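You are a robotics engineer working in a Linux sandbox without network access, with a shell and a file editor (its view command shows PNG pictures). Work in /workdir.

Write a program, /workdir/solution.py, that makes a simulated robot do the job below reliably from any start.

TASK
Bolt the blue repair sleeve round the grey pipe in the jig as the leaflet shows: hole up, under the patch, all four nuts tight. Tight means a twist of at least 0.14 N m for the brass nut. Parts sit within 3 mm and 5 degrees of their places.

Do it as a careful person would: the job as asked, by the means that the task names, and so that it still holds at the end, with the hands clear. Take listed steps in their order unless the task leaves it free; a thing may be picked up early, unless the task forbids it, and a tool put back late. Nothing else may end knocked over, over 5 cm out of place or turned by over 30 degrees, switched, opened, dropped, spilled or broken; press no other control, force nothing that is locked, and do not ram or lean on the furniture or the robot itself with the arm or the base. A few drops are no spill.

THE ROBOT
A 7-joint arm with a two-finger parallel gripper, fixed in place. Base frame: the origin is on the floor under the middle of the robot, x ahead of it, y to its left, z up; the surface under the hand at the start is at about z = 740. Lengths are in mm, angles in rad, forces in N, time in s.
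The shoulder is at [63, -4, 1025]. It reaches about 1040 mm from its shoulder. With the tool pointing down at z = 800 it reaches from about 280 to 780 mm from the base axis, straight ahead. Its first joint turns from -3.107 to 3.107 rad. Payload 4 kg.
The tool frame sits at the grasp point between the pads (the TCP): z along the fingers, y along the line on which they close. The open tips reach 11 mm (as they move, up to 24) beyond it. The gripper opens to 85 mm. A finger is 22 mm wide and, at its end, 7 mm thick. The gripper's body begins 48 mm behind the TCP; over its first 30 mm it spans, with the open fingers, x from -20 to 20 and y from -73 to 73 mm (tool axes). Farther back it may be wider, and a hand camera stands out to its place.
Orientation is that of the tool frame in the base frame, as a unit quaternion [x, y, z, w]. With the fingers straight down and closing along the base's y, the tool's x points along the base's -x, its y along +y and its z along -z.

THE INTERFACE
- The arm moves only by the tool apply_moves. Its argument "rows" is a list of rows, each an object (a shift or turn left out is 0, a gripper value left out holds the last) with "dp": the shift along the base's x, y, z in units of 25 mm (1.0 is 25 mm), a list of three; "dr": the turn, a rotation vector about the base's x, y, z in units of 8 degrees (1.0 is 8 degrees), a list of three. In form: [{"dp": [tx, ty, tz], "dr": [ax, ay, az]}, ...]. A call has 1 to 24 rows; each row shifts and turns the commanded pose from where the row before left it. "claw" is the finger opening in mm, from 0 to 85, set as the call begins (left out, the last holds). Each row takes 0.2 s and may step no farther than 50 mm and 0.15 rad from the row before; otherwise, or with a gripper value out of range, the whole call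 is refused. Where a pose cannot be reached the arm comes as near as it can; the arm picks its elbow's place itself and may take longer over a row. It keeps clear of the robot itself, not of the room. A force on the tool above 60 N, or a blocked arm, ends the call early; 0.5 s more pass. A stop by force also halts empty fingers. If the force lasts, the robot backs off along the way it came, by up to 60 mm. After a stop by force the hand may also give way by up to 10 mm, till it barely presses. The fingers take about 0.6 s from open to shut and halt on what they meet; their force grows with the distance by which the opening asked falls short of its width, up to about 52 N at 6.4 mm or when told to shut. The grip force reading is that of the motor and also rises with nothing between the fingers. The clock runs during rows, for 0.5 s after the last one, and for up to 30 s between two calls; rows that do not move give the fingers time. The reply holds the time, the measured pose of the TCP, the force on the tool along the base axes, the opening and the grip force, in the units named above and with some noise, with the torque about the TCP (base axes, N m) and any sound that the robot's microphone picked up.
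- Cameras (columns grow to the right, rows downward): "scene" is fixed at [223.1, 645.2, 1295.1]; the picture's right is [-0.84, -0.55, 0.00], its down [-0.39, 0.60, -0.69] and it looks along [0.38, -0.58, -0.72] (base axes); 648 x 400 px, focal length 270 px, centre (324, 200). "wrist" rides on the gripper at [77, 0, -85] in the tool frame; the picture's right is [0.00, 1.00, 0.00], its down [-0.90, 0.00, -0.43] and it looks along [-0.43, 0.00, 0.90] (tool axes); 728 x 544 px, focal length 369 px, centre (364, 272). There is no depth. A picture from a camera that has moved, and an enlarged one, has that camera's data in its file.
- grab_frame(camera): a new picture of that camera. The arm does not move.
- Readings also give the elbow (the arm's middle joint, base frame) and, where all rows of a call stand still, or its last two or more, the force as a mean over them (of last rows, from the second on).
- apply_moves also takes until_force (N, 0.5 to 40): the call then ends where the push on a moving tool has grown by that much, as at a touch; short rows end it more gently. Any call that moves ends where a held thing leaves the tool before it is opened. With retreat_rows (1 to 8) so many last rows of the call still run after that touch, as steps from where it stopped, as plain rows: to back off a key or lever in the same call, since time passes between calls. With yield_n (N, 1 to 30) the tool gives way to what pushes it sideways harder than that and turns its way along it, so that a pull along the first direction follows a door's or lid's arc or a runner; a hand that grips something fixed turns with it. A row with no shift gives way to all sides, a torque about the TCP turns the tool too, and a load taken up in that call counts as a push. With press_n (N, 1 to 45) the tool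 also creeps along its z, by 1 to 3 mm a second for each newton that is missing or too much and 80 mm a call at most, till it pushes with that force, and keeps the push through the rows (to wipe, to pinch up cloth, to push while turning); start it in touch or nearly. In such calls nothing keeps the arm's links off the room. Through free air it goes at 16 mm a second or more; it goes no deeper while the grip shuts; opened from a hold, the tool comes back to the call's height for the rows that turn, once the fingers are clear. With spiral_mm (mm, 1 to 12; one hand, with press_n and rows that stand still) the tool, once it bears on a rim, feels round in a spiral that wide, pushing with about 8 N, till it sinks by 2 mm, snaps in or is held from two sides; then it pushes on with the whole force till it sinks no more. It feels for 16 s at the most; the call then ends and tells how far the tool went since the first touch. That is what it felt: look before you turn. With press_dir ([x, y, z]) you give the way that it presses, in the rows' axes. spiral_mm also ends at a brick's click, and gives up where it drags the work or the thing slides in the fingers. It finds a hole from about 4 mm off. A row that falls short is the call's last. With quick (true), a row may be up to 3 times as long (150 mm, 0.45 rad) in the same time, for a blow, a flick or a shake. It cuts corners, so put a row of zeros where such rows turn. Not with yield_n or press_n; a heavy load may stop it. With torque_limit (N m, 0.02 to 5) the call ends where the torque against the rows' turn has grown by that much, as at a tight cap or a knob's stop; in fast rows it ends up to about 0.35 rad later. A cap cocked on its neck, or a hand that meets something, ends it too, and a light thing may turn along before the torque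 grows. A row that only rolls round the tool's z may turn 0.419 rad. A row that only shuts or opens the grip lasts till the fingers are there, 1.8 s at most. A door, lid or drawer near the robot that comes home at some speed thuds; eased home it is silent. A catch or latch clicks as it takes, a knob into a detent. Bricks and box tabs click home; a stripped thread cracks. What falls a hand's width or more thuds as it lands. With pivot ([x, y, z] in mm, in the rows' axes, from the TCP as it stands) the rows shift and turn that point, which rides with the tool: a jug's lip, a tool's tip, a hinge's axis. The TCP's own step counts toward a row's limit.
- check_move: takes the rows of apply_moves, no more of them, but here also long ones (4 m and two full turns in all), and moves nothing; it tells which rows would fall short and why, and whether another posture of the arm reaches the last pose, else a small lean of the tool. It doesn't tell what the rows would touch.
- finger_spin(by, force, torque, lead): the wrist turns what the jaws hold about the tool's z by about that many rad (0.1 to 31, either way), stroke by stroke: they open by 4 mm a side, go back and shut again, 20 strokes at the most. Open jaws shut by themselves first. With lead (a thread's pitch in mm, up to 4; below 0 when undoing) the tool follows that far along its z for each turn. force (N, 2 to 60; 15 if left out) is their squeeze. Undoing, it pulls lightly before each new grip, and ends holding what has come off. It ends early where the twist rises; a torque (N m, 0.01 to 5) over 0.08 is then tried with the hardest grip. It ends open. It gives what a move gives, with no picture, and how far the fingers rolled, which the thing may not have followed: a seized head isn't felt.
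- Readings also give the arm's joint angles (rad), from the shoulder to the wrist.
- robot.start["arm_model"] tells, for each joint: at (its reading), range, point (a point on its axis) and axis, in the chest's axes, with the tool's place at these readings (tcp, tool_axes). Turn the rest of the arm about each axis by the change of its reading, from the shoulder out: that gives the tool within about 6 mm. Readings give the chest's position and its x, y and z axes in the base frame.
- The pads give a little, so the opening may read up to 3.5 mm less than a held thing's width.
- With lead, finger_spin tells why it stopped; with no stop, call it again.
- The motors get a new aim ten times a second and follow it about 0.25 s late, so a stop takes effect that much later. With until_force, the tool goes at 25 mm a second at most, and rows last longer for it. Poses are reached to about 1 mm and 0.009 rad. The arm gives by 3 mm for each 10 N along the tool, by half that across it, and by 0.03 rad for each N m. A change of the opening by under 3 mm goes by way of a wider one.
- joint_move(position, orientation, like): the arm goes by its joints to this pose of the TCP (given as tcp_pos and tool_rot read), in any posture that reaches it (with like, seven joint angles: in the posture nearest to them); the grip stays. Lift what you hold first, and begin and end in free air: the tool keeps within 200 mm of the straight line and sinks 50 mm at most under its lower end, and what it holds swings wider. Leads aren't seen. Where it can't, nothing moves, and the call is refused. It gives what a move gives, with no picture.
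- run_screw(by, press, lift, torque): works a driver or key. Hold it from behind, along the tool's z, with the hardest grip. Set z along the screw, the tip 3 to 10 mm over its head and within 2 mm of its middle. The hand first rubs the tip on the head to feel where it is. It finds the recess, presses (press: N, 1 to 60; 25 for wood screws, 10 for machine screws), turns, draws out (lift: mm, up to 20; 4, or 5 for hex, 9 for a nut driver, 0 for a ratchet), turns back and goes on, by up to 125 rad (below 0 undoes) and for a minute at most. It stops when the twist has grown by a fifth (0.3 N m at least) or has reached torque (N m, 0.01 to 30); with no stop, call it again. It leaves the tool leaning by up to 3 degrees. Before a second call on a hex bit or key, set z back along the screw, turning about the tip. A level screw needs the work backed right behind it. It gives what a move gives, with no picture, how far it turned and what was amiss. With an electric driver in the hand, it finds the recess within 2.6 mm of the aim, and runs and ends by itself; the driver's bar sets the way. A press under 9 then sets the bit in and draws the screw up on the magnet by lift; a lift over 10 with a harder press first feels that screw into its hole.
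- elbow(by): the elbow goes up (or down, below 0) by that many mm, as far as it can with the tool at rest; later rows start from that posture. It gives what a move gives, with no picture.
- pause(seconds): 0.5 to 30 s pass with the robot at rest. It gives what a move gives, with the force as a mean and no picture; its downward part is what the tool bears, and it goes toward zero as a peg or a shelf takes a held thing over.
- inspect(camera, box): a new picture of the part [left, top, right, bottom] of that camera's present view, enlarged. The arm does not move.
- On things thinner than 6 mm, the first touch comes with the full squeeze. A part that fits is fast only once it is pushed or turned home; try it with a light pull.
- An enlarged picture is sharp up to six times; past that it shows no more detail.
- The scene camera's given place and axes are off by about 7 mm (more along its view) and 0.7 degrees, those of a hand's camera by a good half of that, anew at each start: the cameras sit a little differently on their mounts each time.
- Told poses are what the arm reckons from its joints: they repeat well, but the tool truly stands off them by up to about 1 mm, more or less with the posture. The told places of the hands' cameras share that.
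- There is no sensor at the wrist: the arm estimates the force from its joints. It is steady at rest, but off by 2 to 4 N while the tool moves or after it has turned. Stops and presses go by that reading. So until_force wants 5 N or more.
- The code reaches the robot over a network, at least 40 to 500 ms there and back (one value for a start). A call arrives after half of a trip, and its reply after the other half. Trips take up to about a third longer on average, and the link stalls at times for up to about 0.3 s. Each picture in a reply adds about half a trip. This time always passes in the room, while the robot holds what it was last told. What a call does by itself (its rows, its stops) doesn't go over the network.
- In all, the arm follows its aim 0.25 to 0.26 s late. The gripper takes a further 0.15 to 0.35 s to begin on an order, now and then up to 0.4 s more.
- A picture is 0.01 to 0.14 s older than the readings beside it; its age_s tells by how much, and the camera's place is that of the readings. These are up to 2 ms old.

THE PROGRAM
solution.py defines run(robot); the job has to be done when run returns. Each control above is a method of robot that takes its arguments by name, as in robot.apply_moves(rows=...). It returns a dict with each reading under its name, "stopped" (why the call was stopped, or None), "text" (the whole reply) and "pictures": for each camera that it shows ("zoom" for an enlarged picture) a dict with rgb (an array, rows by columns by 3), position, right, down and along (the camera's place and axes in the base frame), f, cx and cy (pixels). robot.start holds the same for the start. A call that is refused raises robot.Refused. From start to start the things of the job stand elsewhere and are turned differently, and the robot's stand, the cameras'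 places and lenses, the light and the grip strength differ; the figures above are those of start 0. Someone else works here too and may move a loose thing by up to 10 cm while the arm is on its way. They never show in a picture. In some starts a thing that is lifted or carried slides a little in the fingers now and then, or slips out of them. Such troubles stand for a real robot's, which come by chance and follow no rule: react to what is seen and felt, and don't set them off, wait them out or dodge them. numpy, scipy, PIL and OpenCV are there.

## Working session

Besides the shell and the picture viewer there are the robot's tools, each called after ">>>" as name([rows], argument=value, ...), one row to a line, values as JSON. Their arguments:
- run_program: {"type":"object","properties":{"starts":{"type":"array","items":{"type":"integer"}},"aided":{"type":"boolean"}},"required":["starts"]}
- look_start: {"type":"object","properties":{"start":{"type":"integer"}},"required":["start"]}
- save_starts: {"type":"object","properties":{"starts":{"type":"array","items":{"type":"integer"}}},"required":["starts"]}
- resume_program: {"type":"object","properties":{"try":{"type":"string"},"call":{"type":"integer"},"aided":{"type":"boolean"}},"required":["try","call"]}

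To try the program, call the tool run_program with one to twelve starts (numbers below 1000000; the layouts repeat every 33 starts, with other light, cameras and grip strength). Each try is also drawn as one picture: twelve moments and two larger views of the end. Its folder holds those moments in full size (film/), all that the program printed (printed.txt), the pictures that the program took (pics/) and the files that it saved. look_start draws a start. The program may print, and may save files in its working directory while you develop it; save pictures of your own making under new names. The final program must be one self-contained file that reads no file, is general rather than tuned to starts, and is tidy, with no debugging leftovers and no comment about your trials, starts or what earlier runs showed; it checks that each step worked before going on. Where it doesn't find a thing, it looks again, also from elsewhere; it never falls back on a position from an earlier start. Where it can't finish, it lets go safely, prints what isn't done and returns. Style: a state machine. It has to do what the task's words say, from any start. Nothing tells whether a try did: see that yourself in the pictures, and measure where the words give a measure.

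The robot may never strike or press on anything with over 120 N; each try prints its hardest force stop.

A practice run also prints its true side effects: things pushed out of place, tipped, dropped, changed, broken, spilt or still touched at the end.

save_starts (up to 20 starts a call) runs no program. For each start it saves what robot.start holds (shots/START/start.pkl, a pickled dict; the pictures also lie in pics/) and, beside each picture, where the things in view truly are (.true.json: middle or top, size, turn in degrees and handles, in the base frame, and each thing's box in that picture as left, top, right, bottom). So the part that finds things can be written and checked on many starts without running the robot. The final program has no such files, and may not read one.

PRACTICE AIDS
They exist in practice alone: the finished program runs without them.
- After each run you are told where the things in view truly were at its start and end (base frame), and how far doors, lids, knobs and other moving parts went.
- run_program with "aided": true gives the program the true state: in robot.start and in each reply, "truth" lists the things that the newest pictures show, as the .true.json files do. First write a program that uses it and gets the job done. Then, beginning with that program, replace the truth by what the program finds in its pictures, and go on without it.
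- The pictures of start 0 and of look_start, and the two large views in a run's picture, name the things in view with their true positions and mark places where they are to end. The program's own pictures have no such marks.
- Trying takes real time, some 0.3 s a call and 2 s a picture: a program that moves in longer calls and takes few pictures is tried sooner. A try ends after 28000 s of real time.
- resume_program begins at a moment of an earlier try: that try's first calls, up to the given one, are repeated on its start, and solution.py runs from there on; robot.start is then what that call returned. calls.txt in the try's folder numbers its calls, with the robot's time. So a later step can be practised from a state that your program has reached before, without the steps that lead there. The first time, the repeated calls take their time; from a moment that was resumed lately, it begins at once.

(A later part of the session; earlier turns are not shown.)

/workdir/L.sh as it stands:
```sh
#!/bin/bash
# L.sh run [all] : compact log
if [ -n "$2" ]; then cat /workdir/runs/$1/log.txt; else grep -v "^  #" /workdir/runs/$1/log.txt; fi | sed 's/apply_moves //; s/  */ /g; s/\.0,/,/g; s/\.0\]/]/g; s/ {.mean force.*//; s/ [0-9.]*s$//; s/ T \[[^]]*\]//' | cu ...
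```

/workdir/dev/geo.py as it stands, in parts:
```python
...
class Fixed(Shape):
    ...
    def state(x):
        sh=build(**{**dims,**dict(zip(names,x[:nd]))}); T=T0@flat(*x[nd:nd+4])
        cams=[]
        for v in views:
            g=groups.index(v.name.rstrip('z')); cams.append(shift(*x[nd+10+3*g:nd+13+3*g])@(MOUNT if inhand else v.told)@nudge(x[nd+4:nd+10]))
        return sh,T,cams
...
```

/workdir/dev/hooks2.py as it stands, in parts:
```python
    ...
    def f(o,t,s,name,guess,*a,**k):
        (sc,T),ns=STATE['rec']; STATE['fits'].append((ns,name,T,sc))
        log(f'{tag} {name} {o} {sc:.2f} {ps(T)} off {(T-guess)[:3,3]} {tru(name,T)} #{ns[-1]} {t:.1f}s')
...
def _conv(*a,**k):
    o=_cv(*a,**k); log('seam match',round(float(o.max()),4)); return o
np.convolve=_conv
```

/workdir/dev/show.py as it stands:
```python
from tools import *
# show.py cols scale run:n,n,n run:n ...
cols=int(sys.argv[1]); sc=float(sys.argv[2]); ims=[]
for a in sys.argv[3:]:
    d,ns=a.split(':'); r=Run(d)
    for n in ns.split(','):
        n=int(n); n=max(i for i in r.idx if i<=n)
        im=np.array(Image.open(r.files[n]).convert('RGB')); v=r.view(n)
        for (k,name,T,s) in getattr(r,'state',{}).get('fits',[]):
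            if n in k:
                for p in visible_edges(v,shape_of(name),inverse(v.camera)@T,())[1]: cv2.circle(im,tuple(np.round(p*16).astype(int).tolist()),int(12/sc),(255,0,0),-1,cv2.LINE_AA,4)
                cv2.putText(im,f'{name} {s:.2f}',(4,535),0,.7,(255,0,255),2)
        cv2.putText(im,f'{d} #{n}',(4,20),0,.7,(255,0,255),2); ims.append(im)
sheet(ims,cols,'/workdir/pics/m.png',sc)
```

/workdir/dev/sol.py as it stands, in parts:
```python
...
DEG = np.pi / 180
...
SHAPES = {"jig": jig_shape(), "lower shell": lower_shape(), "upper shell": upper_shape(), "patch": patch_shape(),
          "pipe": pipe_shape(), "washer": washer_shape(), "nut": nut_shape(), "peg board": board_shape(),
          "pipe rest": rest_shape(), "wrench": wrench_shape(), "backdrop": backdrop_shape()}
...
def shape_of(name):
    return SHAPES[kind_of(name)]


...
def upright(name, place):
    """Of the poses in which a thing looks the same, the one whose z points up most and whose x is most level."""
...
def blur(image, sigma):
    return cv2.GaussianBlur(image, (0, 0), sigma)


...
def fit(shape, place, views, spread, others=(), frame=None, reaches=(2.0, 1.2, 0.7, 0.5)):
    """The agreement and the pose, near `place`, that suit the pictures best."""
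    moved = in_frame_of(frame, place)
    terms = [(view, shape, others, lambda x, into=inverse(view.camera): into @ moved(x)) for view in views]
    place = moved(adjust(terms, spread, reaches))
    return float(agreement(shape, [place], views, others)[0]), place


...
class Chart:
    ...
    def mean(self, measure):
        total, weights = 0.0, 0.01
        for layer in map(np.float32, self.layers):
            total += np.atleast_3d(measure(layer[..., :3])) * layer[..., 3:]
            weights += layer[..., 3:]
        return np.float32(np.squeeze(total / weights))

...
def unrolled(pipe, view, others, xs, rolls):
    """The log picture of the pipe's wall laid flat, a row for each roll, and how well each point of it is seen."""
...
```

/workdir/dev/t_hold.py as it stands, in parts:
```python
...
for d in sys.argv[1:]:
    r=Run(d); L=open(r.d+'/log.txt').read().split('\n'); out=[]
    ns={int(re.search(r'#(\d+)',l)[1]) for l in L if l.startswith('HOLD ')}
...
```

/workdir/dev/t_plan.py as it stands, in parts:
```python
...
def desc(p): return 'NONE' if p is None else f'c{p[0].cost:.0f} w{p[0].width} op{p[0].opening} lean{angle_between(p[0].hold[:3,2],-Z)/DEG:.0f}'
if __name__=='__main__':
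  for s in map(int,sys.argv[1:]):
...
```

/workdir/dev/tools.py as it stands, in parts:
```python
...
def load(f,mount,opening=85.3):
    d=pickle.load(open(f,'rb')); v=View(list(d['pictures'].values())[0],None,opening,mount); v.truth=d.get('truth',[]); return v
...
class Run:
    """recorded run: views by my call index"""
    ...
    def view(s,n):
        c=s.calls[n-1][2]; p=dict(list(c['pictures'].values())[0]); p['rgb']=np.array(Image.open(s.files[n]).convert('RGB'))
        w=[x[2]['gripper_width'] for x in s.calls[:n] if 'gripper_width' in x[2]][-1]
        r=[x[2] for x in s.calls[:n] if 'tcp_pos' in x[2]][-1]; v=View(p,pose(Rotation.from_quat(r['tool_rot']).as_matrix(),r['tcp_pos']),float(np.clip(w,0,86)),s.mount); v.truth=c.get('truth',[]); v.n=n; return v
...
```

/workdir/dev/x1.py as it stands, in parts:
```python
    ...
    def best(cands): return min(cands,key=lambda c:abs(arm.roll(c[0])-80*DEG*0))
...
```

>>> run_program(starts=[66,74,69,82,83,68,75,76,78,84], aided=true)

```text
start 66: the program ran to its end; ended at 1459 s after 441 calls; force stops 0; side effects: none; picture: runs/011_start66/film.png
truly, at the start (base frame, mm): studded lower shell middle [441.0, 131.0, 766.0], turned 142.0 degrees; holed grey pipe middle [416.0, 508.0, 753.0], turned 15.0 degrees; rubber patch middle [408.0, 389.0, 748.0], turned 34.0 degrees; arched upper shell middle [585.0, 101.0, 750.0], turned -78.0 degrees; thick washer middle [516.0, 374.0, 767.0], turned -82.0 degrees; thick washer middle [521.0, 334.0, 767.0], turned -82.0 degrees; thick washer middle [527.0, 295.0, 767.0], turned -82.0 degrees; thick washer middle [533.0, 255.0, 767.0], turned -82.0 degrees; brass nut middle [476.0, 368.0, 771.0], turned -82.0 degrees; brass nut middle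 [482.0, 328.0, 771.0], turned -82.0 degrees; brass nut middle [488.0, 289.0, 771.0], turned -82.0 degrees; brass nut middle [493.0, 249.0, 771.0], turned -82.0 degrees; tee socket wrench middle [715.0, 88.0, 808.0], turned -81.0 degrees; peg board middle [504.0, 312.0, 755.0], turned -82.0 degrees; wrench block middle [715.0, 88.0, 760.0], turned -81.0 degrees
truly, at the end (base frame, mm): studded lower shell middle [605.0, 281.0, 779.0], turned 90.0 degrees; holed grey pipe middle [605.0, 283.0, 775.0], turned -90.0 degrees; arched upper shell middle [606.0, 281.0, 786.0], turned -90.0 degrees; thick washer middle [638.0, 297.0, 792.0], turned -90.0 degrees; thick washer middle [578.0, 263.0, 801.0], turned -83.0 degrees; thick washer middle [639.0, 264.0, 791.0], turned -84.0 degrees; thick washer middle [578.0, 297.0, 801.0], turned -81.0 degrees; brass nut middle [639.0, 298.0, 798.0], turned 65.0 degrees; brass nut middle [579.0, 264.0, 808.0], turned 65.0 degrees; brass nut middle [639.0, 264.0, 798.0], turned 66.0 degrees; brass nut middle [579.0, 298.0, 808.0], turned 67.0 degrees; peg board middle [504.0, 312.0, 755.0], turned -82.0 degrees; tee socket wrench middle [715.0, 88.0, 808.0], turned -81.0 degrees; wrench block middle [715.0, 88.0, 760.0], turned -81.0 degrees; sleeve leaflet middle [897.0, 312.0, 873.0], turned -91.0 degrees; pipe rest middle [545.0, 512.0, 752.0], turned 21.0 degrees
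The sleeve is bolted on.

start 74: the program ran to its end; ended at 1574 s after 513 calls; force stops 0; side effects: none; picture: runs/011_start74/film.png
truly, at the start (base frame, mm): studded lower shell middle [383.0, 75.0, 766.0], turned 166.0 degrees; holed grey pipe middle [552.0, 240.0, 770.0], turned -24.0 degrees; rubber patch middle [409.0, 416.0, 748.0], turned -27.0 degrees; arched upper shell middle [517.0, 53.0, 750.0], turned -152.0 degrees; thick washer middle [415.0, 306.0, 767.0], turned -88.0 degrees; thick washer middle [416.0, 266.0, 767.0], turned -88.0 degrees; thick washer middle [418.0, 226.0, 767.0], turned -88.0 degrees; thick washer middle [419.0, 186.0, 767.0], turned -88.0 degrees; brass nut middle [375.0, 305.0, 771.0], turned -88.0 degrees; brass nut middle [376.0, 265.0, 771.0], turned -88.0 degrees; brass nut middle [378.0, 225.0, 771.0], turned -88.0 degrees; brass nut middle [379.0, 185.0, 771.0], turned -88.0 degrees; tee socket wrench middle [630.0, 75.0, 808.0], turned -99.0 degrees; wrench block middle [630.0, 75.0, 760.0], turned -99.0 degrees; peg board middle [397.0, 245.0, 755.0], turned -88.0 degrees
truly, at the end (base frame, mm): studded lower shell middle [555.0, 230.0, 776.0], turned 90.0 degrees; holed grey pipe middle [555.0, 229.0, 772.0], turned 90.0 degrees; arched upper shell middle [555.0, 231.0, 782.0], turned -90.0 degrees; thick washer middle [585.0, 247.0, 793.0], turned -115.0 degrees; thick washer middle [525.0, 213.0, 793.0], turned -99.0 degrees; thick washer middle [585.0, 214.0, 793.0], turned -107.0 degrees; thick washer middle [525.0, 247.0, 793.0], turned -90.0 degrees; brass nut middle [585.0, 247.0, 800.0], turned 50.0 degrees; brass nut middle [525.0, 213.0, 800.0], turned 50.0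 degrees; brass nut middle [586.0, 213.0, 800.0], turned 51.0 degrees; brass nut middle [524.0, 247.0, 800.0], turned 66.0 degrees; tee socket wrench middle [630.0, 75.0, 808.0], turned -99.0 degrees; peg board middle [397.0, 245.0, 755.0], turned -88.0 degrees; wrench block middle [630.0, 75.0, 760.0], turned -99.0 degrees; pipe rest middle [560.0, 432.0, 752.0], turned 2.0 degrees; sleeve leaflet middle [832.0, 314.0, 873.0], turned -100.0 degrees
lower_shell: the arm stopped (stopped in row 14: the held thing left the tool; the commanded pose is now the measured one)
upper_shell: the arm stopped (stopped in row 9: the held thing left the tool; the commanded pose is now the measured one)
nuts: the arm stopped (stopped in row 10: the held thing left the tool; the commanded pose is now the measured one)
The sleeve is bolted on.

start 69: the program ran to its end; ended at 1461 s after 434 calls; force stops 0; side effects: none; picture: runs/011_start69/film.png
truly, at the start (base frame, mm): studded lower shell middle [599.0, 126.0, 766.0], turned 160.0 degrees; holed grey pipe middle [577.0, 280.0, 753.0], turned 103.0 degrees; rubber patch middle [805.0, 343.0, 748.0], turned -145.0 degrees; arched upper shell middle [700.0, 98.0, 750.0], turned -170.0 degrees; thick washer middle [518.0, 357.0, 767.0], turned -90.0 degrees; thick washer middle [518.0, 317.0, 767.0], turned -90.0 degrees; thick washer middle [518.0, 277.0, 767.0], turned -90.0 degrees; brass nut middle [478.0, 357.0, 771.0], turned -90.0 degrees; brass nut middle [478.0, 317.0, 771.0], turned -90.0 degrees; brass nut middle [478.0, 277.0, 771.0], turned -90.0 degrees; peg board middle [498.0, 297.0, 755.0], turned -90.0 degrees
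truly, at the end (base frame, mm): studded lower shell middle [705.0, 280.0, 776.0], turned 90.0 degrees; holed grey pipe middle [705.0, 281.0, 772.0], turned 90.0 degrees; arched upper shell middle [705.0, 281.0, 782.0], turned -90.0 degrees; thick washer middle [735.0, 297.0, 793.0], turned 7.0 degrees; thick washer middle [675.0, 264.0, 793.0], turned -108.0 degrees; thick washer middle [735.0, 264.0, 793.0], turned -106.0 degrees; thick washer middle [674.0, 298.0, 793.0], turned -90.0 degrees; brass nut middle [736.0, 298.0, 800.0], turned 81.0 degrees; brass nut middle [675.0, 263.0, 800.0], turned 49.0 degrees; brass nut middle [736.0, 264.0, 800.0], turned 51.0 degrees; brass nut middle [675.0, 297.0, 800.0], turned 66.0 degrees; tee socket wrench middle [824.0, 77.0, 808.0], turned -74.0 degrees; peg board middle [498.0, 297.0, 755.0], turned -90.0 degrees; pipe rest middle [710.0, 480.0, 752.0], turned 0.0 degrees; sleeve leaflet middle [977.0, 368.0, 873.0], turned -95.0 degrees; wrench block middle [824.0, 77.0, 760.0], turned -74.0 degrees
The sleeve is bolted on.

start 82: the program ran to its end; ended at 1357 s after 375 calls; force stops 0; side effects: none; picture: runs/011_start82/film.png
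truly, at the start (base frame, mm): studded lower shell middle [495.0, 145.0, 766.0], turned -22.0 degrees; holed grey pipe middle [512.0, 514.0, 757.0], turned -87.0 degrees; rubber patch middle [475.0, 457.0, 748.0], turned 136.0 degrees; arched upper shell middle [641.0, 123.0, 750.0], turned -106.0 degrees; thick washer middle [512.0, 369.0, 767.0], turned -96.0 degrees; thick washer middle [508.0, 329.0, 767.0], turned -96.0 degrees; thick washer middle [504.0, 289.0, 767.0], turned -96.0 degrees; thick washer middle [500.0, 249.0, 767.0], turned -96.0 degrees; brass nut middle [473.0, 373.0, 771.0], turned -96.0 degrees; brass nut middle [469.0, 333.0, 771.0], turned -96.0 degrees; brass nut middle [464.0, 293.0, 771.0], turned -96.0 degrees; brass nut middle [460.0, 253.0, 771.0], turned -96.0 degrees; peg board middle [486.0, 311.0, 755.0], turned -96.0 degrees
truly, at the end (base frame, mm): studded lower shell middle [655.0, 330.0, 776.0], turned -90.0 degrees; holed grey pipe middle [655.0, 329.0, 772.0], turned -90.0 degrees; arched upper shell middle [655.0, 331.0, 782.0], turned -89.0 degrees; thick washer middle [686.0, 347.0, 793.0], turned -96.0 degrees; thick washer middle [625.0, 313.0, 793.0], turned -89.0 degrees; thick washer middle [685.0, 314.0, 793.0], turned -98.0 degrees; thick washer middle [624.0, 347.0, 793.0], turned -97.0 degrees; brass nut middle [686.0, 347.0, 800.0], turned 50.0 degrees; brass nut middle [625.0, 313.0, 800.0], turned 49.0 degrees; brass nut middle [686.0, 313.0, 800.0], turned 52.0 degrees; brass nut middle [625.0, 347.0, 800.0], turned 66.0 degrees; tee socket wrench middle [760.0, 204.0, 808.0], turned -90.0 degrees; wrench block middle [760.0, 204.0, 760.0], turned -90.0 degrees; peg board middle [486.0, 311.0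, 755.0], turned -96.0 degrees; sleeve leaflet middle [925.0, 351.0, 873.0], turned -88.0 degrees; pipe rest middle [660.0, 530.0, 752.0], turned 0.0 degrees
The sleeve is bolted on.

start 83: the program ran to its end; ended at 1659 s after 456 calls; force stops 0; side effects: none; picture: runs/011_start83/film.png
truly, at the start (base frame, mm): studded lower shell middle [417.0, 32.0, 766.0], turned -147.0 degrees; holed grey pipe middle [463.0, 518.0, 757.0], turned 78.0 degrees; rubber patch middle [350.0, 364.0, 748.0], turned -14.0 degrees; arched upper shell middle [561.0, 67.0, 750.0], turned -68.0 degrees; thick washer middle [426.0, 283.0, 767.0], turned -93.0 degrees; thick washer middle [424.0, 244.0, 767.0], turned -93.0 degrees; thick washer middle [422.0, 204.0, 767.0], turned -93.0 degrees; thick washer middle [419.0, 164.0, 767.0], turned -93.0 degrees; brass nut middle [386.0, 286.0, 771.0], turned -93.0 degrees; brass nut middle [384.0, 246.0, 771.0], turned -93.0 degrees; brass nut middle [382.0, 206.0, 771.0], turned -93.0 degrees; brass nut middle [379.0, 166.0, 771.0], turned -93.0 degrees; peg board middle [403.0, 225.0, 755.0], turned -93.0 degrees; pipe rest middle [479.0, 459.0, 752.0], turned 12.0 degrees; purple drip tube middle [317.0, 511.0, 744.0]; purple plug middle [419.0, 508.0, 747.0], turned -78.0 degrees
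truly, at the end (base frame, mm): studded lower shell middle [555.0, 230.0, 776.0], turned -90.0 degrees; holed grey pipe middle [555.0, 229.0, 772.0], turned 90.0 degrees; arched upper shell middle [555.0, 230.0, 782.0], turned -90.0 degrees; thick washer middle [586.0, 246.0, 793.0], turned -98.0 degrees; thick washer middle [525.0, 213.0, 793.0], turned -97.0 degrees; thick washer middle [586.0, 213.0, 793.0], turned -103.0 degrees; thick washer middle [524.0, 246.0, 793.0], turned -94.0 degrees; brass nut middle [586.0, 247.0, 800.0], turned 50.0 degrees; brass nut middle [525.0, 213.0, 800.0], turned 50.0 degrees; brass nut middle [586.0, 213.0, 800.0], turned 51.0 degrees; brass nut middle [525.0, 247.0, 800.0], turned 65.0 degrees; tee socket wrench middle [667.0, 24.0, 808.0], turned -109.0 degrees; peg board middle [403.0, 225.0, 755.0], turned -93.0 degrees; sleeve leaflet middle [845.0, 280.0, 873.0], turned -84.0 degrees; wrench block middle [667.0, 24.0, 760.0], turned -109.0 degrees; pipe rest middle [478.0, 459.0, 752.0], turned 12.0 degrees
lower_shell: the arm stopped (stopped in row 7: the held thing left the tool; the commanded pose is now the measured one)
The sleeve is bolted on.

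start 68: the program ran to its end; ended at 979 s after 473 calls; force stops 0; side effects: none; picture: runs/011_start68/film.png
truly, at the start (base frame, mm): studded lower shell middle [522.0, 57.0, 766.0], turned -116.0 degrees; holed grey pipe middle [495.0, 439.0, 757.0], turned -114.0 degrees; rubber patch middle [422.0, 370.0, 748.0], turned -111.0 degrees; arched upper shell middle [650.0, 59.0, 750.0], turned -88.0 degrees; thick washer middle [553.0, 269.0, 767.0], turned -106.0 degrees; thick washer middle [542.0, 230.0, 767.0], turned -106.0 degrees; thick washer middle [531.0, 192.0, 767.0], turned -106.0 degrees; thick washer middle [520.0, 153.0, 767.0], turned -106.0 degrees; brass nut middle [514.0, 280.0, 771.0], turned -106.0 degrees; brass nut middle [503.0, 241.0, 771.0], turned -106.0 degrees; brass nut middle [493.0, 202.0, 771.0], turned -106.0 degrees; brass nut middle [482.0, 164.0, 771.0], turned -106.0 degrees; peg board middle [517.0, 216.0, 755.0], turned -106.0 degrees; tee socket wrench middle [742.0, 21.0, 808.0], turned -94.0 degrees; wrench block middle [742.0, 21.0, 760.0], turned -94.0 degrees; pipe rest middle [636.0, 431.0, 752.0], turned 1.0 degrees
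truly, at the end (base frame, mm): studded lower shell middle [655.0, 231.0, 776.0], turned -90.0 degrees; holed grey pipe middle [655.0, 230.0, 772.0], turned -90.0 degrees; arched upper shell middle [655.0, 231.0, 782.0], turned -90.0 degrees; thick washer middle [552.0, 269.0, 767.0], turned -106.0 degrees; thick washer middle [541.0, 231.0, 767.0], turned -106.0 degrees; thick washer middle [607.0, 202.0, 751.0], turned -41.0 degrees; thick washer middle [624.0, 247.0, 793.0], turned -108.0 degrees; brass nut middle [513.0, 280.0, 771.0], turned -106.0 degrees; brass nut middle [502.0, 242.0, 771.0], turned -106.0 degrees; brass nut middle [480.0, 165.0, 771.0], turned -106.0 degrees; peg board middle [516.0, 217.0, 755.0], turned -106.0 degrees; tee socket wrench middle [742.0, 21.0, 808.0], turned -94.0 degrees; wrench block middle [742.0, 21.0, 760.0], turned -94.0 degrees; pipe rest middle [636.0, 431.0, 752.0], turned 1.0 degrees; sleeve leaflet middle [922.0, 254.0, 873.0], turned -93.0 degrees; purple drip tube middle [487.0, 513.0, 744.0]
lower_shell: injected drop
washers: injected drop
washers: the fingers did not close on the washer 2
washers: the washer 2 does not sit well in the fingers
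washers: the fingers did not close on the washer 2
recover: the arm stopped (stopped in row 3: the held thing left the tool; the commanded pose is now the measured one)
washers: the washer 2 does not sit well in the fingers
Not done: fitting the washer 2, fitting the washer 3, fitting the washer 4, fitting the nut 1, fitting the nut 2, fitting the nut 3, fitting the nut 4, tightening the nut 1, tightening the nut 2, tightening the nut 3, tightening the nut 4

start 75: the program ran to its end; ended at 422 s after 171 calls; force stops 0; side effects: none; picture: runs/011_start75/film.png
truly, at the start (base frame, mm): studded lower shell middle [385.0, 134.0, 766.0], turned -150.0 degrees; holed grey pipe middle [662.0, 466.0, 753.0], turned -103.0 degrees; rubber patch middle [378.0, 512.0, 748.0], turned -81.0 degrees; arched upper shell middle [532.0, 138.0, 750.0], turned -77.0 degrees; thick washer middle [460.0, 374.0, 767.0], turned -117.0 degrees; thick washer middle [441.0, 338.0, 767.0], turned -117.0 degrees; thick washer middle [423.0, 303.0, 767.0], turned -117.0 degrees; thick washer middle [405.0, 267.0, 767.0], turned -117.0 degrees; brass nut middle [424.0, 392.0, 771.0], turned -117.0 degrees; brass nut middle [406.0, 357.0, 771.0], turned -117.0 degrees; brass nut middle [387.0, 321.0, 771.0], turned -117.0 degrees; brass nut middle [369.0, 286.0, 771.0], turned -117.0 degrees; tee socket wrench middle [647.0, 177.0, 808.0], turned -70.0 degrees; wrench block middle [647.0, 177.0, 760.0], turned -70.0 degrees; peg board middle [414.0, 330.0, 755.0], turned -117.0 degrees
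truly, at the end (base frame, mm): studded lower shell middle [555.0, 331.0, 776.0], turned -90.0 degrees; holed grey pipe middle [714.0, 377.0, 753.0], turned -87.0 degrees; rubber patch middle [378.0, 512.0, 748.0], turned -81.0 degrees; arched upper shell middle [532.0, 138.0, 750.0], turned -77.0 degrees; thick washer middle [460.0, 374.0, 767.0], turned -117.0 degrees; thick washer middle [441.0, 338.0, 767.0], turned -117.0 degrees; thick washer middle [423.0, 303.0, 767.0], turned -117.0 degrees; thick washer middle [405.0, 267.0, 767.0], turned -117.0 degrees; tee socket wrench middle [647.0, 177.0, 808.0], turned -70.0 degrees; peg board middle [414.0, 330.0, 755.0], turned -117.0 degrees; wrench block middle [647.0, 177.0, 760.0], turned -70.0 degrees; pipe rest middle [568.0, 527.0, 752.0], turned 6.0 degrees; sleeve leaflet middle [833.0, 323.0, 873.0], turned -87.0 degrees; purple plug middle [511.0, 590.0, 747.0], turned -90.0 degrees; purple plug middle [511.0, 638.0, 747.0], turned -90.0 degrees; purple drip tube middle [412.0, 614.0, 744.0]
pipe: injected drop
pipe: no grip on the pipe is free
pipe: no grip on the pipe is free
pipe: no grip on the pipe is free
pipe: no grip on the pipe is free
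pipe: no grip on the pipe is free
Not done: fitting the pipe, fitting the patch, fitting the upper shell, fitting the washer 1, fitting the washer 2, fitting the washer 3, fitting the washer 4, fitting the nut 1, fitting the nut 2, fitting the nut 3, fitting the nut 4, tightening the nut 1, tightening the nut 2, tightening the nut 3, tightening the nut 4

start 76: the program ran to its end; ended at 885 s after 466 calls; force stops 0; side effects: none; picture: runs/011_start76/film.png
truly, at the start (base frame, mm): studded lower shell middle [429.0, 186.0, 766.0], turned 22.0 degrees; holed grey pipe middle [537.0, 671.0, 756.0], turned -4.0 degrees; rubber patch middle [498.0, 506.0, 748.0], turned -29.0 degrees; arched upper shell middle [545.0, 205.0, 750.0], turned 43.0 degrees; thick washer middle [520.0, 414.0, 767.0], turned -97.0 degrees; thick washer middle [516.0, 374.0, 767.0], turned -97.0 degrees; thick washer middle [511.0, 334.0, 767.0], turned -97.0 degrees; thick washer middle [507.0, 294.0, 767.0], turned -97.0 degrees; brass nut middle [481.0, 418.0, 771.0], turned -97.0 degrees; brass nut middle [476.0, 379.0, 771.0], turned -97.0 degrees; brass nut middle [472.0, 339.0, 771.0], turned -97.0 degrees; brass nut middle [467.0, 299.0, 771.0], turned -97.0 degrees; peg board middle [494.0, 356.0, 755.0], turned -97.0 degrees
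truly, at the end (base frame, mm): studded lower shell middle [606.0, 380.0, 776.0], turned 90.0 degrees; holed grey pipe middle [605.0, 380.0, 772.0], turned -90.0 degrees; rubber patch middle [468.0, 475.0, 747.0], turned 173.0 degrees; arched upper shell middle [545.0, 205.0, 750.0], turned 43.0 degrees; thick washer middle [520.0, 414.0, 767.0], turned -97.0 degrees; thick washer middle [516.0, 374.0, 767.0], turned -97.0 degrees; thick washer middle [511.0, 334.0, 767.0], turned -97.0 degrees; thick washer middle [507.0, 294.0, 767.0], turned -97.0 degrees; brass nut middle [481.0, 418.0, 771.0], turned -97.0 degrees; brass nut middle [476.0, 379.0, 771.0], turned -97.0 degrees; brass nut middle [472.0, 339.0, 771.0], turned -97.0 degrees; brass nut middle [467.0, 299.0, 771.0], turned -97.0 degrees; peg board middle [494.0, 356.0, 755.0], turned -97.0 degrees; pipe rest middle [610.0, 580.0, 752.0], turned 0.0 degrees; purple plug middle [604.0, 633.0, 747.0], turned -100.0 degrees; purple drip tube middle [510.0, 675.0, 744.0]
patch: injected drop
recover: the patch is not to be found
recover: the patch is not to be found
recover: the patch is not to be found
recover: the patch is not to be found
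recover: the patch is not to be found
Not done: fitting the patch, fitting the upper shell, fitting the washer 1, fitting the washer 2, fitting the washer 3, fitting the washer 4, fitting the nut 1, fitting the nut 2, fitting the nut 3, fitting the nut 4, tightening the nut 1, tightening the nut 2, tightening the nut 3, tightening the nut 4

start 78: the program ran to its end; ended at 1865 s after 541 calls; force stops 0; side effects: none; picture: runs/011_start78/film.png
truly, at the start (base frame, mm): studded lower shell middle [534.0, 130.0, 766.0], turned 1.0 degrees; holed grey pipe middle [516.0, 480.0, 753.0], turned 178.0 degrees; rubber patch middle [509.0, 543.0, 748.0], turned 72.0 degrees; arched upper shell middle [646.0, 141.0, 750.0], turned -91.0 degrees; thick washer middle [496.0, 373.0, 767.0], turned -96.0 degrees; thick washer middle [492.0, 333.0, 767.0], turned -96.0 degrees; thick washer middle [488.0, 293.0, 767.0], turned -96.0 degrees; thick washer middle [484.0, 253.0, 767.0], turned -96.0 degrees; brass nut middle [456.0, 377.0, 771.0], turned -96.0 degrees; brass nut middle [452.0, 337.0, 771.0], turned -96.0 degrees; brass nut middle [448.0, 297.0, 771.0], turned -96.0 degrees; brass nut middle [444.0, 258.0, 771.0], turned -96.0 degrees; tee socket wrench middle [735.0, 121.0, 808.0], turned -90.0 degrees; wrench block middle [735.0, 121.0, 760.0], turned -90.0 degrees
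truly, at the end (base frame, mm): studded lower shell middle [655.0, 330.0, 776.0], turned 91.0 degrees; holed grey pipe middle [655.0, 329.0, 772.0], turned 90.0 degrees; arched upper shell middle [655.0, 330.0, 782.0], turned -89.0 degrees; thick washer middle [685.0, 348.0, 793.0], turned -114.0 degrees; thick washer middle [625.0, 313.0, 793.0], turned -102.0 degrees; thick washer middle [686.0, 314.0, 793.0], turned -109.0 degrees; thick washer middle [624.0, 346.0, 793.0], turned -100.0 degrees; brass nut middle [685.0, 347.0, 800.0], turned 50.0 degrees; brass nut middle [625.0, 312.0, 800.0], turned 51.0 degrees; brass nut middle [686.0, 313.0, 800.0], turned 53.0 degrees; brass nut middle [624.0, 346.0, 800.0], turned 52.0 degrees; tee socket wrench middle [735.0, 121.0, 808.0], turned -90.0 degrees; sleeve leaflet middle [894.0, 321.0, 873.0], turned -93.0 degrees; peg board middle [470.0, 315.0, 755.0], turned -96.0 degrees; pipe rest middle [660.0, 530.0, 752.0], turned 0.0 degrees; wrench block middle [735.0, 121.0, 760.0], turned -90.0 degrees
survey: the pipe is not to be found
upper_shell: injected drop
nuts: injected drop
The sleeve is bolted on.

start 84: the program ran to its end; ended at 1292 s after 542 calls; force stops 0; side effects: none; picture: runs/011_start84/film.png
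truly, at the start (base frame, mm): studded lower shell middle [508.0, 44.0, 766.0], turned 38.0 degrees; holed grey pipe middle [686.0, 299.0, 763.0], turned 19.0 degrees; rubber patch middle [487.0, 356.0, 748.0], turned 180.0 degrees; arched upper shell middle [627.0, 11.0, 750.0], turned -86.0 degrees; thick washer middle [533.0, 282.0, 767.0], turned -108.0 degrees; thick washer middle [520.0, 244.0, 767.0], turned -108.0 degrees; thick washer middle [507.0, 206.0, 767.0], turned -108.0 degrees; thick washer middle [495.0, 168.0, 767.0], turned -108.0 degrees; brass nut middle [495.0, 295.0, 771.0], turned -108.0 degrees; brass nut middle [482.0, 257.0, 771.0], turned -108.0 degrees; brass nut middle [469.0, 219.0, 771.0], turned -108.0 degrees; brass nut middle [457.0, 181.0, 771.0], turned -108.0 degrees; tee socket wrench middle [752.0, 36.0, 808.0], turned -80.0 degrees
truly, at the end (base frame, mm): studded lower shell middle [654.0, 231.0, 776.0], turned 90.0 degrees; holed grey pipe middle [655.0, 230.0, 772.0], turned 90.0 degrees; rubber patch middle [655.0, 230.0, 780.0], turned 90.0 degrees; arched upper shell middle [654.0, 231.0, 782.0], turned -90.0 degrees; thick washer middle [684.0, 248.0, 793.0], turned -119.0 degrees; thick washer middle [623.0, 214.0, 793.0], turned -4.0 degrees; thick washer middle [685.0, 214.0, 793.0], turned -120.0 degrees; thick washer middle [624.0, 248.0, 793.0], turned -111.0 degrees; brass nut middle [495.0, 295.0, 771.0], turned -108.0 degrees; brass nut middle [482.0, 257.0, 771.0], turned -108.0 degrees; brass nut middle [668.0, 217.0, 794.0], turned -127.0 degrees; brass nut middle [624.0, 248.0, 800.0], turned 78.0 degrees; tee socket wrench middle [752.0, 36.0, 808.0], turned -80.0 degrees; peg board middle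 [495.0, 232.0, 755.0], turned -108.0 degrees; wrench block middle [752.0, 36.0, 760.0], turned -80.0 degrees; pipe rest middle [660.0, 429.0, 752.0], turned 3.0 degrees
washers: injected drop
washers: the washer 3 does not sit well in the fingers
nuts: injected drop
nuts: the nut 2 is not to be found
nuts: no grip on the nut 2 is free
nuts: no grip on the nut 2 is free
nuts: no grip on the nut 2 is free
nuts: no grip on the nut 2 is free
Not done: fitting the nut 2, fitting the nut 3, fitting the nut 4, tightening the nut 1, tightening the nut 2, tightening the nut 3, tightening the nut 4
```

```bash
cd /workdir; for s in 66 74 69 82 83 78; do echo "== $s"; ./L.sh 011_start$s | grep -E "^(SEAM|FINAL|seam match|===== (true_up|tighten))" | sed 's/truth \[[^]]*\] [-0-9]* //; s/ d=[0-9.]*//; s/seam match/m/' | tr '\n' ' ' | cut -c1-900; echo; done
```

```text
== 66
===== true_up 1227.4 #349 m 0.0925 SEAM 5.5 tilt 8 #352 m 0.1104 SEAM 2.5 tilt 2 #365 m 0.1106 SEAM 0.5 tilt 1 #378 ===== tighten 1266.7 #378 ===== true_up 1353.6 #406 m 0.0925 SEAM -28.0 tilt 8 #409 m 0.1237 SEAM 20.5 tilt 20 #422 m 0.119 SEAM 0.5 tilt 1 #435 FINAL [('shell', 9), (' pipe', 1), ('patch', 7), ('shell', 9)] FINAL [('shell', 9), (' pipe', 1), ('patch', 7), ('shell', 9)] FINAL [('shell', 9), (' pipe', 1), ('patch', 7), ('shell', 9)] 

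== 74
===== true_up 1347.8 #419 m 0.0363 SEAM -3.5 tilt 7 #422 m 0.0534 SEAM -0.5 tilt 5 #435 ===== tighten 1369.1 #435 ===== true_up 1455.6 #465 m 0.0269 SEAM 19.0 tilt 8 #468 m 0.0348 SEAM -21.0 tilt 27 #481 m 0.0394 SEAM -2.5 tilt 8 #494 m 0.0348 SEAM 1.0 tilt 7 #507 FINAL [('shell', 0), (' pipe', 7), ('patch', 0), ('shell', 0)] FINAL [('shell', 0), (' pipe', 7), ('patch', 0), ('shell', 0)] FINAL [('shell', 0), (' pipe', 7), ('patch', 0), ('shell', 0)] 

== 69
===== true_up 1203.2 #329 m 0.0424 SEAM 16.5 tilt 8 #332 m 0.0229 SEAM 3.5 tilt 22 #345 m 0.0197 SEAM 18.0 tilt 26 #358 m 0.0268 SEAM -17.5 tilt 44 #371 m 0.028 SEAM 0.5 tilt 27 #384 ===== tighten 1282.9 #384 ===== true_up 1372.0 #412 m 0.0201 SEAM 4.0 tilt 22 #415 m 0.0272 SEAM 2.0 tilt 26 #428 FINAL [('shell', 0), (' pipe', 26), ('patch', 1), ('shell', 0)] FINAL [('shell', 0), (' pipe', 26), ('patch', 1), ('shell', 0)] FINAL [('shell', 0), (' pipe', 26), ('patch', 1), ('shell', 0)] 

== 82
===== true_up 1162.5 #309 m 0.0781 SEAM 6.5 tilt 8 #312 m 0.0679 SEAM 1.0 tilt 1 #325 ===== tighten 1183.3 #325 ===== true_up 1270.0 #353 m 0.0725 SEAM 8.0 tilt 8 #356 m 0.0699 SEAM -0.5 tilt 0 #369 FINAL [('shell', 0), (' pipe', 0), ('patch', 3), ('shell', 0)] FINAL [('shell', 0), (' pipe', 0), ('patch', 3), ('shell', 0)] FINAL [('shell', 0), (' pipe', 0), ('patch', 3), ('shell', 0)] 

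== 83
===== true_up 1446.8 #390 m 0.0628 SEAM 18.0 tilt 8 #393 m 0.0457 SEAM 1.0 tilt 26 #406 ===== tighten 1473.0 #406 ===== true_up 1567.0 #434 m 0.0522 SEAM 4.5 tilt 22 #437 m 0.0431 SEAM 0.5 tilt 26 #450 FINAL [('shell', 0), (' pipe', 26), ('patch', 1), ('shell', 0)] FINAL [('shell', 0), (' pipe', 26), ('patch', 1), ('shell', 0)] FINAL [('shell', 0), (' pipe', 26), ('patch', 1), ('shell', 0)] 

== 78
===== true_up 1644.8 #474 m 0.065 SEAM 26.5 tilt 7 #478 m 0.0506 SEAM -16.0 tilt 20 #491 m 0.0542 SEAM -0.5 tilt 5 #504 ===== tighten 1698.0 #504 ===== true_up 1794.3 #532 m 0.0492 SEAM -1.5 tilt 8 #535 FINAL [('shell', 0), (' pipe', 8), ('patch', 0), ('shell', 0)] FINAL [('shell', 0), (' pipe', 8), ('patch', 0), ('shell', 0)] FINAL [('shell', 0), (' pipe', 8), ('patch', 0), ('shell', 0)] 
```

View /workdir/runs/011_start66/film.png

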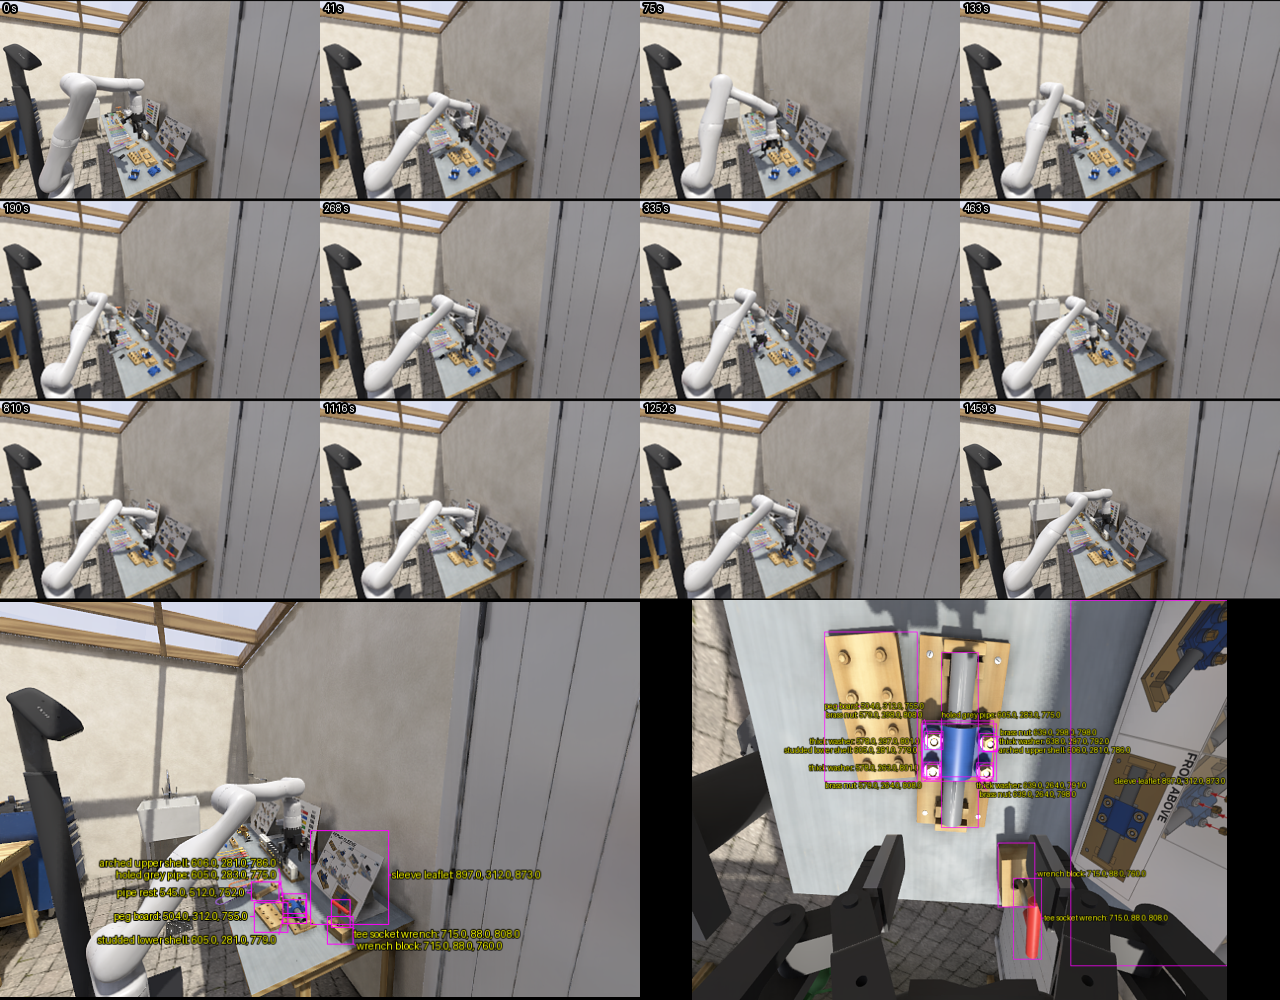

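```bash
cd /workdir/dev && export OMP_NUM_THREADS=1 OPENBLAS_NUM_THREADS=1 && python3 show.py 3 0.6 011_start66:352,409 011_start74:468 011_start69:332 011_start83:393 011_start78:478
```

```text
(no output)
```

View /workdir/pics/m.png

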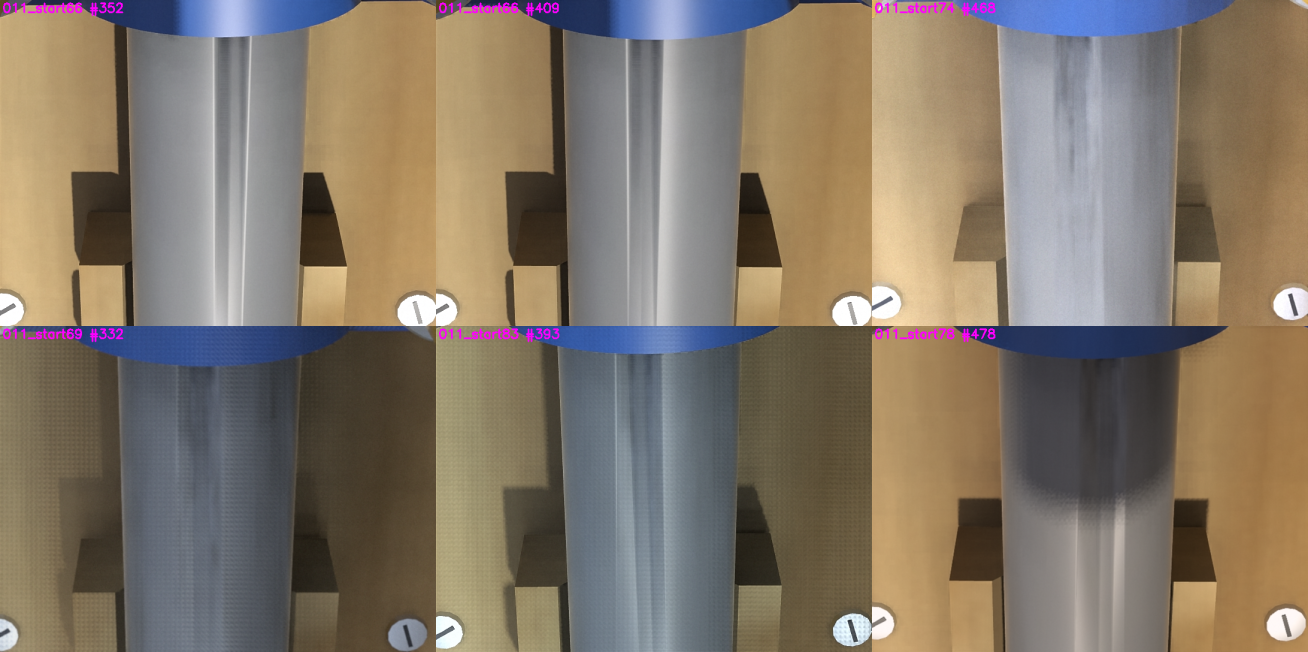

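```bash
cd /workdir/dev && export OMP_NUM_THREADS=1 OPENBLAS_NUM_THREADS=1 && cat > t_seam.py <<'E'
from tools import *
import re
def cases(run):
  for d in sorted(glob.glob(f'/workdir/runs/{run}*')):
    L=open(d+'/log.txt').read().split('\n')
    if not any(l.startswith('SEAM') for l in L): continue
    r=Run(d); oth=[(shape_of(k),T) for k,T in r.state['places'].items() if k in('jig','lower shell','upper shell')]
    for i,l in enumerate(L):
        if l.startswith('SEAM'):
            n=int(re.search(r'#(\d+)',l)[1]); v=r.view(n); t=[t for t in v.truth if 'grey pipe' in t['name']][0]
            T=upright('pipe',[f[2] for f in r.state['fits'] if f[1]=='pipe' and f[0][-1]<n][-1])
            sc,T=fit(SHAPES['pipe'],T,[v],(0,1,0.1,0,0,0.005),oth); yield f'{d[-2:]}#{n}',v,T,oth,t['tilt']
if __name__=='__main__':
    out=[];ims=[]
    for d,v,T,oth,tt in cases('011'):
        log,w=unrolled(T,v,oth,np.arange(-72,-30,.25),np.arange(-50,50.1,.5)*DEG); out.append((d,tt,log,w))
        g=log.mean(2); g=cv2.blur(g,(9,1)); g=g-cv2.GaussianBlur(g,(1,0),0,sigmaY=12)
        im=cv2.cvtColor(np.clip(128+g/np.percentile(np.abs(g[:,:140]),95)*90,0,255).astype(np.uint8).T[::-1].copy(),cv2.COLOR_GRAY2BGR); im[-8:,[85,100,115]]=(0,0,255); im[:,-1]=0
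        cv2.putText(im,f'{d} {tt}',(2,150),0,.4,(0,255,255),1); ims.append(im)
    pickle.dump(out,open('/tmp/seam.pkl','wb'))
    while len(ims)%7: ims.append(ims[0]*0)
    cv2.imwrite('/workdir/pics/m.png',np.vstack([np.hstack(ims[i:i+7]) for i in range(0,len(ims),7)]))
E
python3 t_seam.py
```

```text
(no output)
```

View /workdir/pics/m.png

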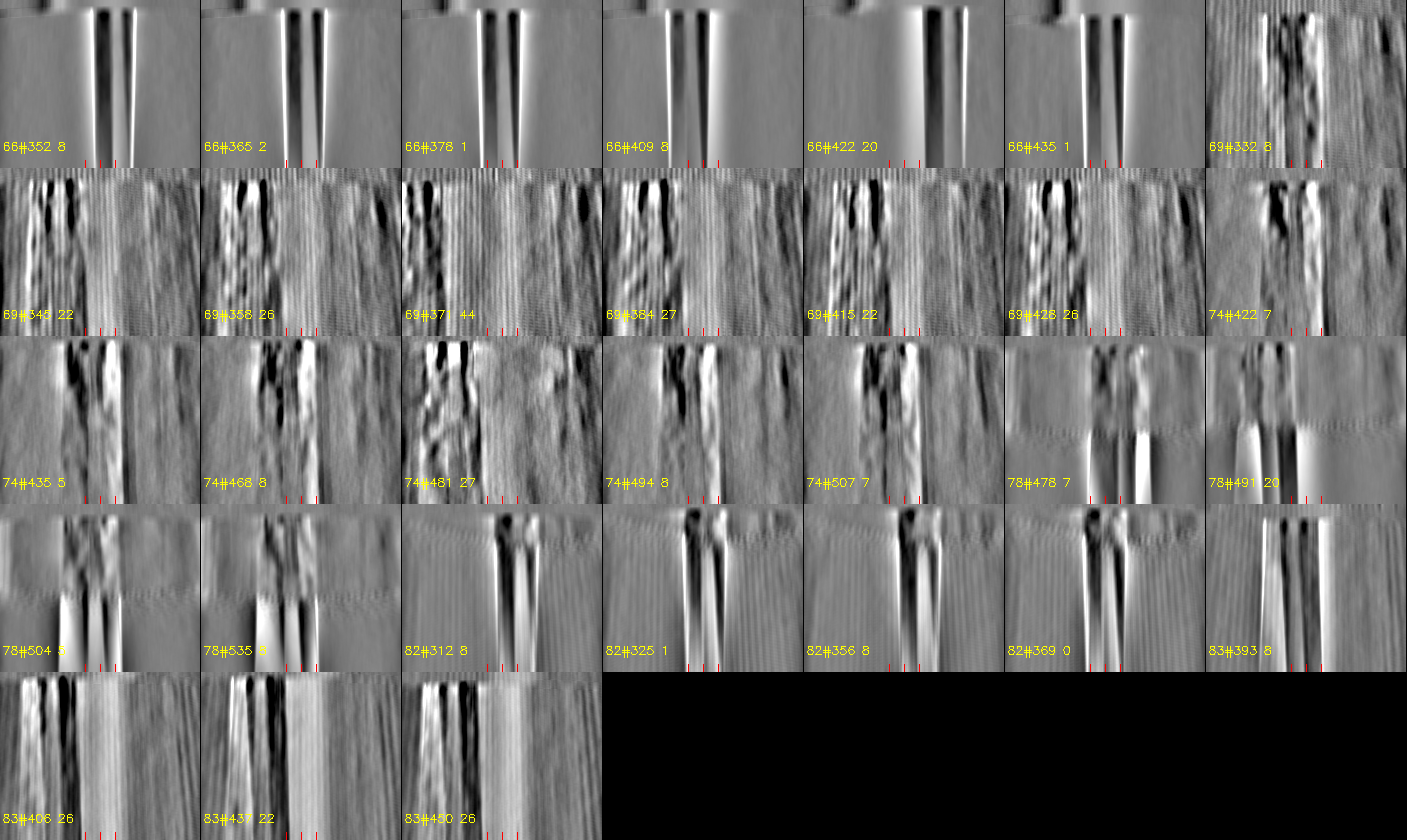

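```bash
cd /workdir/dev && export OMP_NUM_THREADS=1 OPENBLAS_NUM_THREADS=1 && cat > t1.py <<'E'
from tools import *
D=pickle.load(open('/tmp/seam.pkl','rb'))
tr=np.array([7.5,2,1,-7.5,20,1,-7.5,-22.5,-26,-44,-27,-22.5,-26,-7.5,-5,-7.5,-27,-7.5,-7,7.5,-20,-5,-7.5,7.5,1,7.5,0,-7.5,-26,-22.5,-26])
rolls=np.arange(-50,50.1,.5)
def est(log,sig,pw,x0,flank,order):
    g=cv2.GaussianBlur(log.mean(2)[:,x0:148],(0,0),6,sigmaY=sig)
    b=np.abs(cv2.Sobel(g,-1,0,order,ksize=1))**pw
    e=(b/b.mean(0)).mean(1)
    off=np.abs(rolls[40:-40,None]-rolls); best=[]
    for h in (10,11,12,13,14,15,16):
        on,be=off<=h,(off>h)&(off<=h+flank)
        best.append(on@e/on.sum(1)-be@e/be.sum(1))
    m=np.max(best,0); return rolls[40+m.argmax()],m.max()
ok=np.abs(tr)<30
for order,sig,pw,x0,flank in product((2,),(1,2,3),(.5,1),(0,80),(8,20)):
    r=np.array([est(d[2],sig,pw,x0,flank,order) for d in D]); e=(r[:,0]-tr)[ok]; e2=(r[:,0]-tr)[np.abs(tr)<10]
    print(order,sig,pw,x0,flank,'rms %.1f max %.1f near max %.1f'%(e.std(),np.abs(e).max(),np.abs(e2).max()),'min m %.2f'%r[ok,1].min(),'false %.2f'%r[~ok,1].max())
E
python3 t1.py
```

```text
2 1 0.5 0 8 rms 5.8 max 17.0 near max 15.0 min m 0.37 false 0.26
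2 1 0.5 0 20 rms 4.8 max 15.5 near max 12.0 min m 0.35 false 0.23
2 1 0.5 80 8 rms 1.3 max 3.5 near max 2.5 min m 0.40 false 0.26
2 1 0.5 80 20 rms 2.2 max 6.0 near max 5.0 min m 0.42 false 0.22
2 1 1 0 8 rms 5.6 max 15.5 near max 15.0 min m 0.76 false 0.51
2 1 1 0 20 rms 4.8 max 15.0 near max 12.0 min m 0.76 false 0.43
2 1 1 80 8 rms 2.8 max 13.0 near max 13.0 min m 0.90 false 0.47
2 1 1 80 20 rms 2.1 max 6.0 near max 5.0 min m 0.91 false 0.40
2 2 0.5 0 8 rms 4.4 max 16.0 near max 13.5 min m 0.39 false 0.25
2 2 0.5 0 20 rms 2.0 max 6.5 near max 3.0 min m 0.39 false 0.35
2 2 0.5 80 8 rms 1.2 max 3.0 near max 3.0 min m 0.46 false 0.18
2 2 0.5 80 20 rms 1.6 max 5.5 near max 3.0 min m 0.51 false 0.36
2 2 1 0 8 rms 4.4 max 15.0 near max 13.5 min m 0.82 false 0.45
2 2 1 0 20 rms 2.9 max 6.5 near max 6.5 min m 0.79 false 0.65
2 2 1 80 8 rms 1.5 max 5.5 near max 3.0 min m 1.02 false 0.27
2 2 1 80 20 rms 1.7 max 5.5 near max 2.5 min m 1.08 false 0.63
2 3 0.5 0 8 rms 3.3 max 8.5 near max 7.5 min m 0.43 false 0.27
2 3 0.5 0 20 rms 2.7 max 6.5 near max 5.0 min m 0.40 false 0.38
2 3 0.5 80 8 rms 1.6 max 3.0 near max 3.0 min m 0.56 false 0.25
2 3 0.5 80 20 rms 2.5 max 7.0 near max 2.5 min m 0.59 false 0.32
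2 3 1 0 8 rms 3.9 max 13.5 near max 13.5 min m 0.84 false 0.57
2 3 1 0 20 rms 3.1 max 9.0 near max 6.5 min m 0.76 false 0.76
2 3 1 80 8 rms 2.0 max 5.5 near max 2.5 min m 1.08 false 0.40
2 3 1 80 20 rms 2.5 max 5.5 near max 4.0 min m 1.13 false 0.64
```

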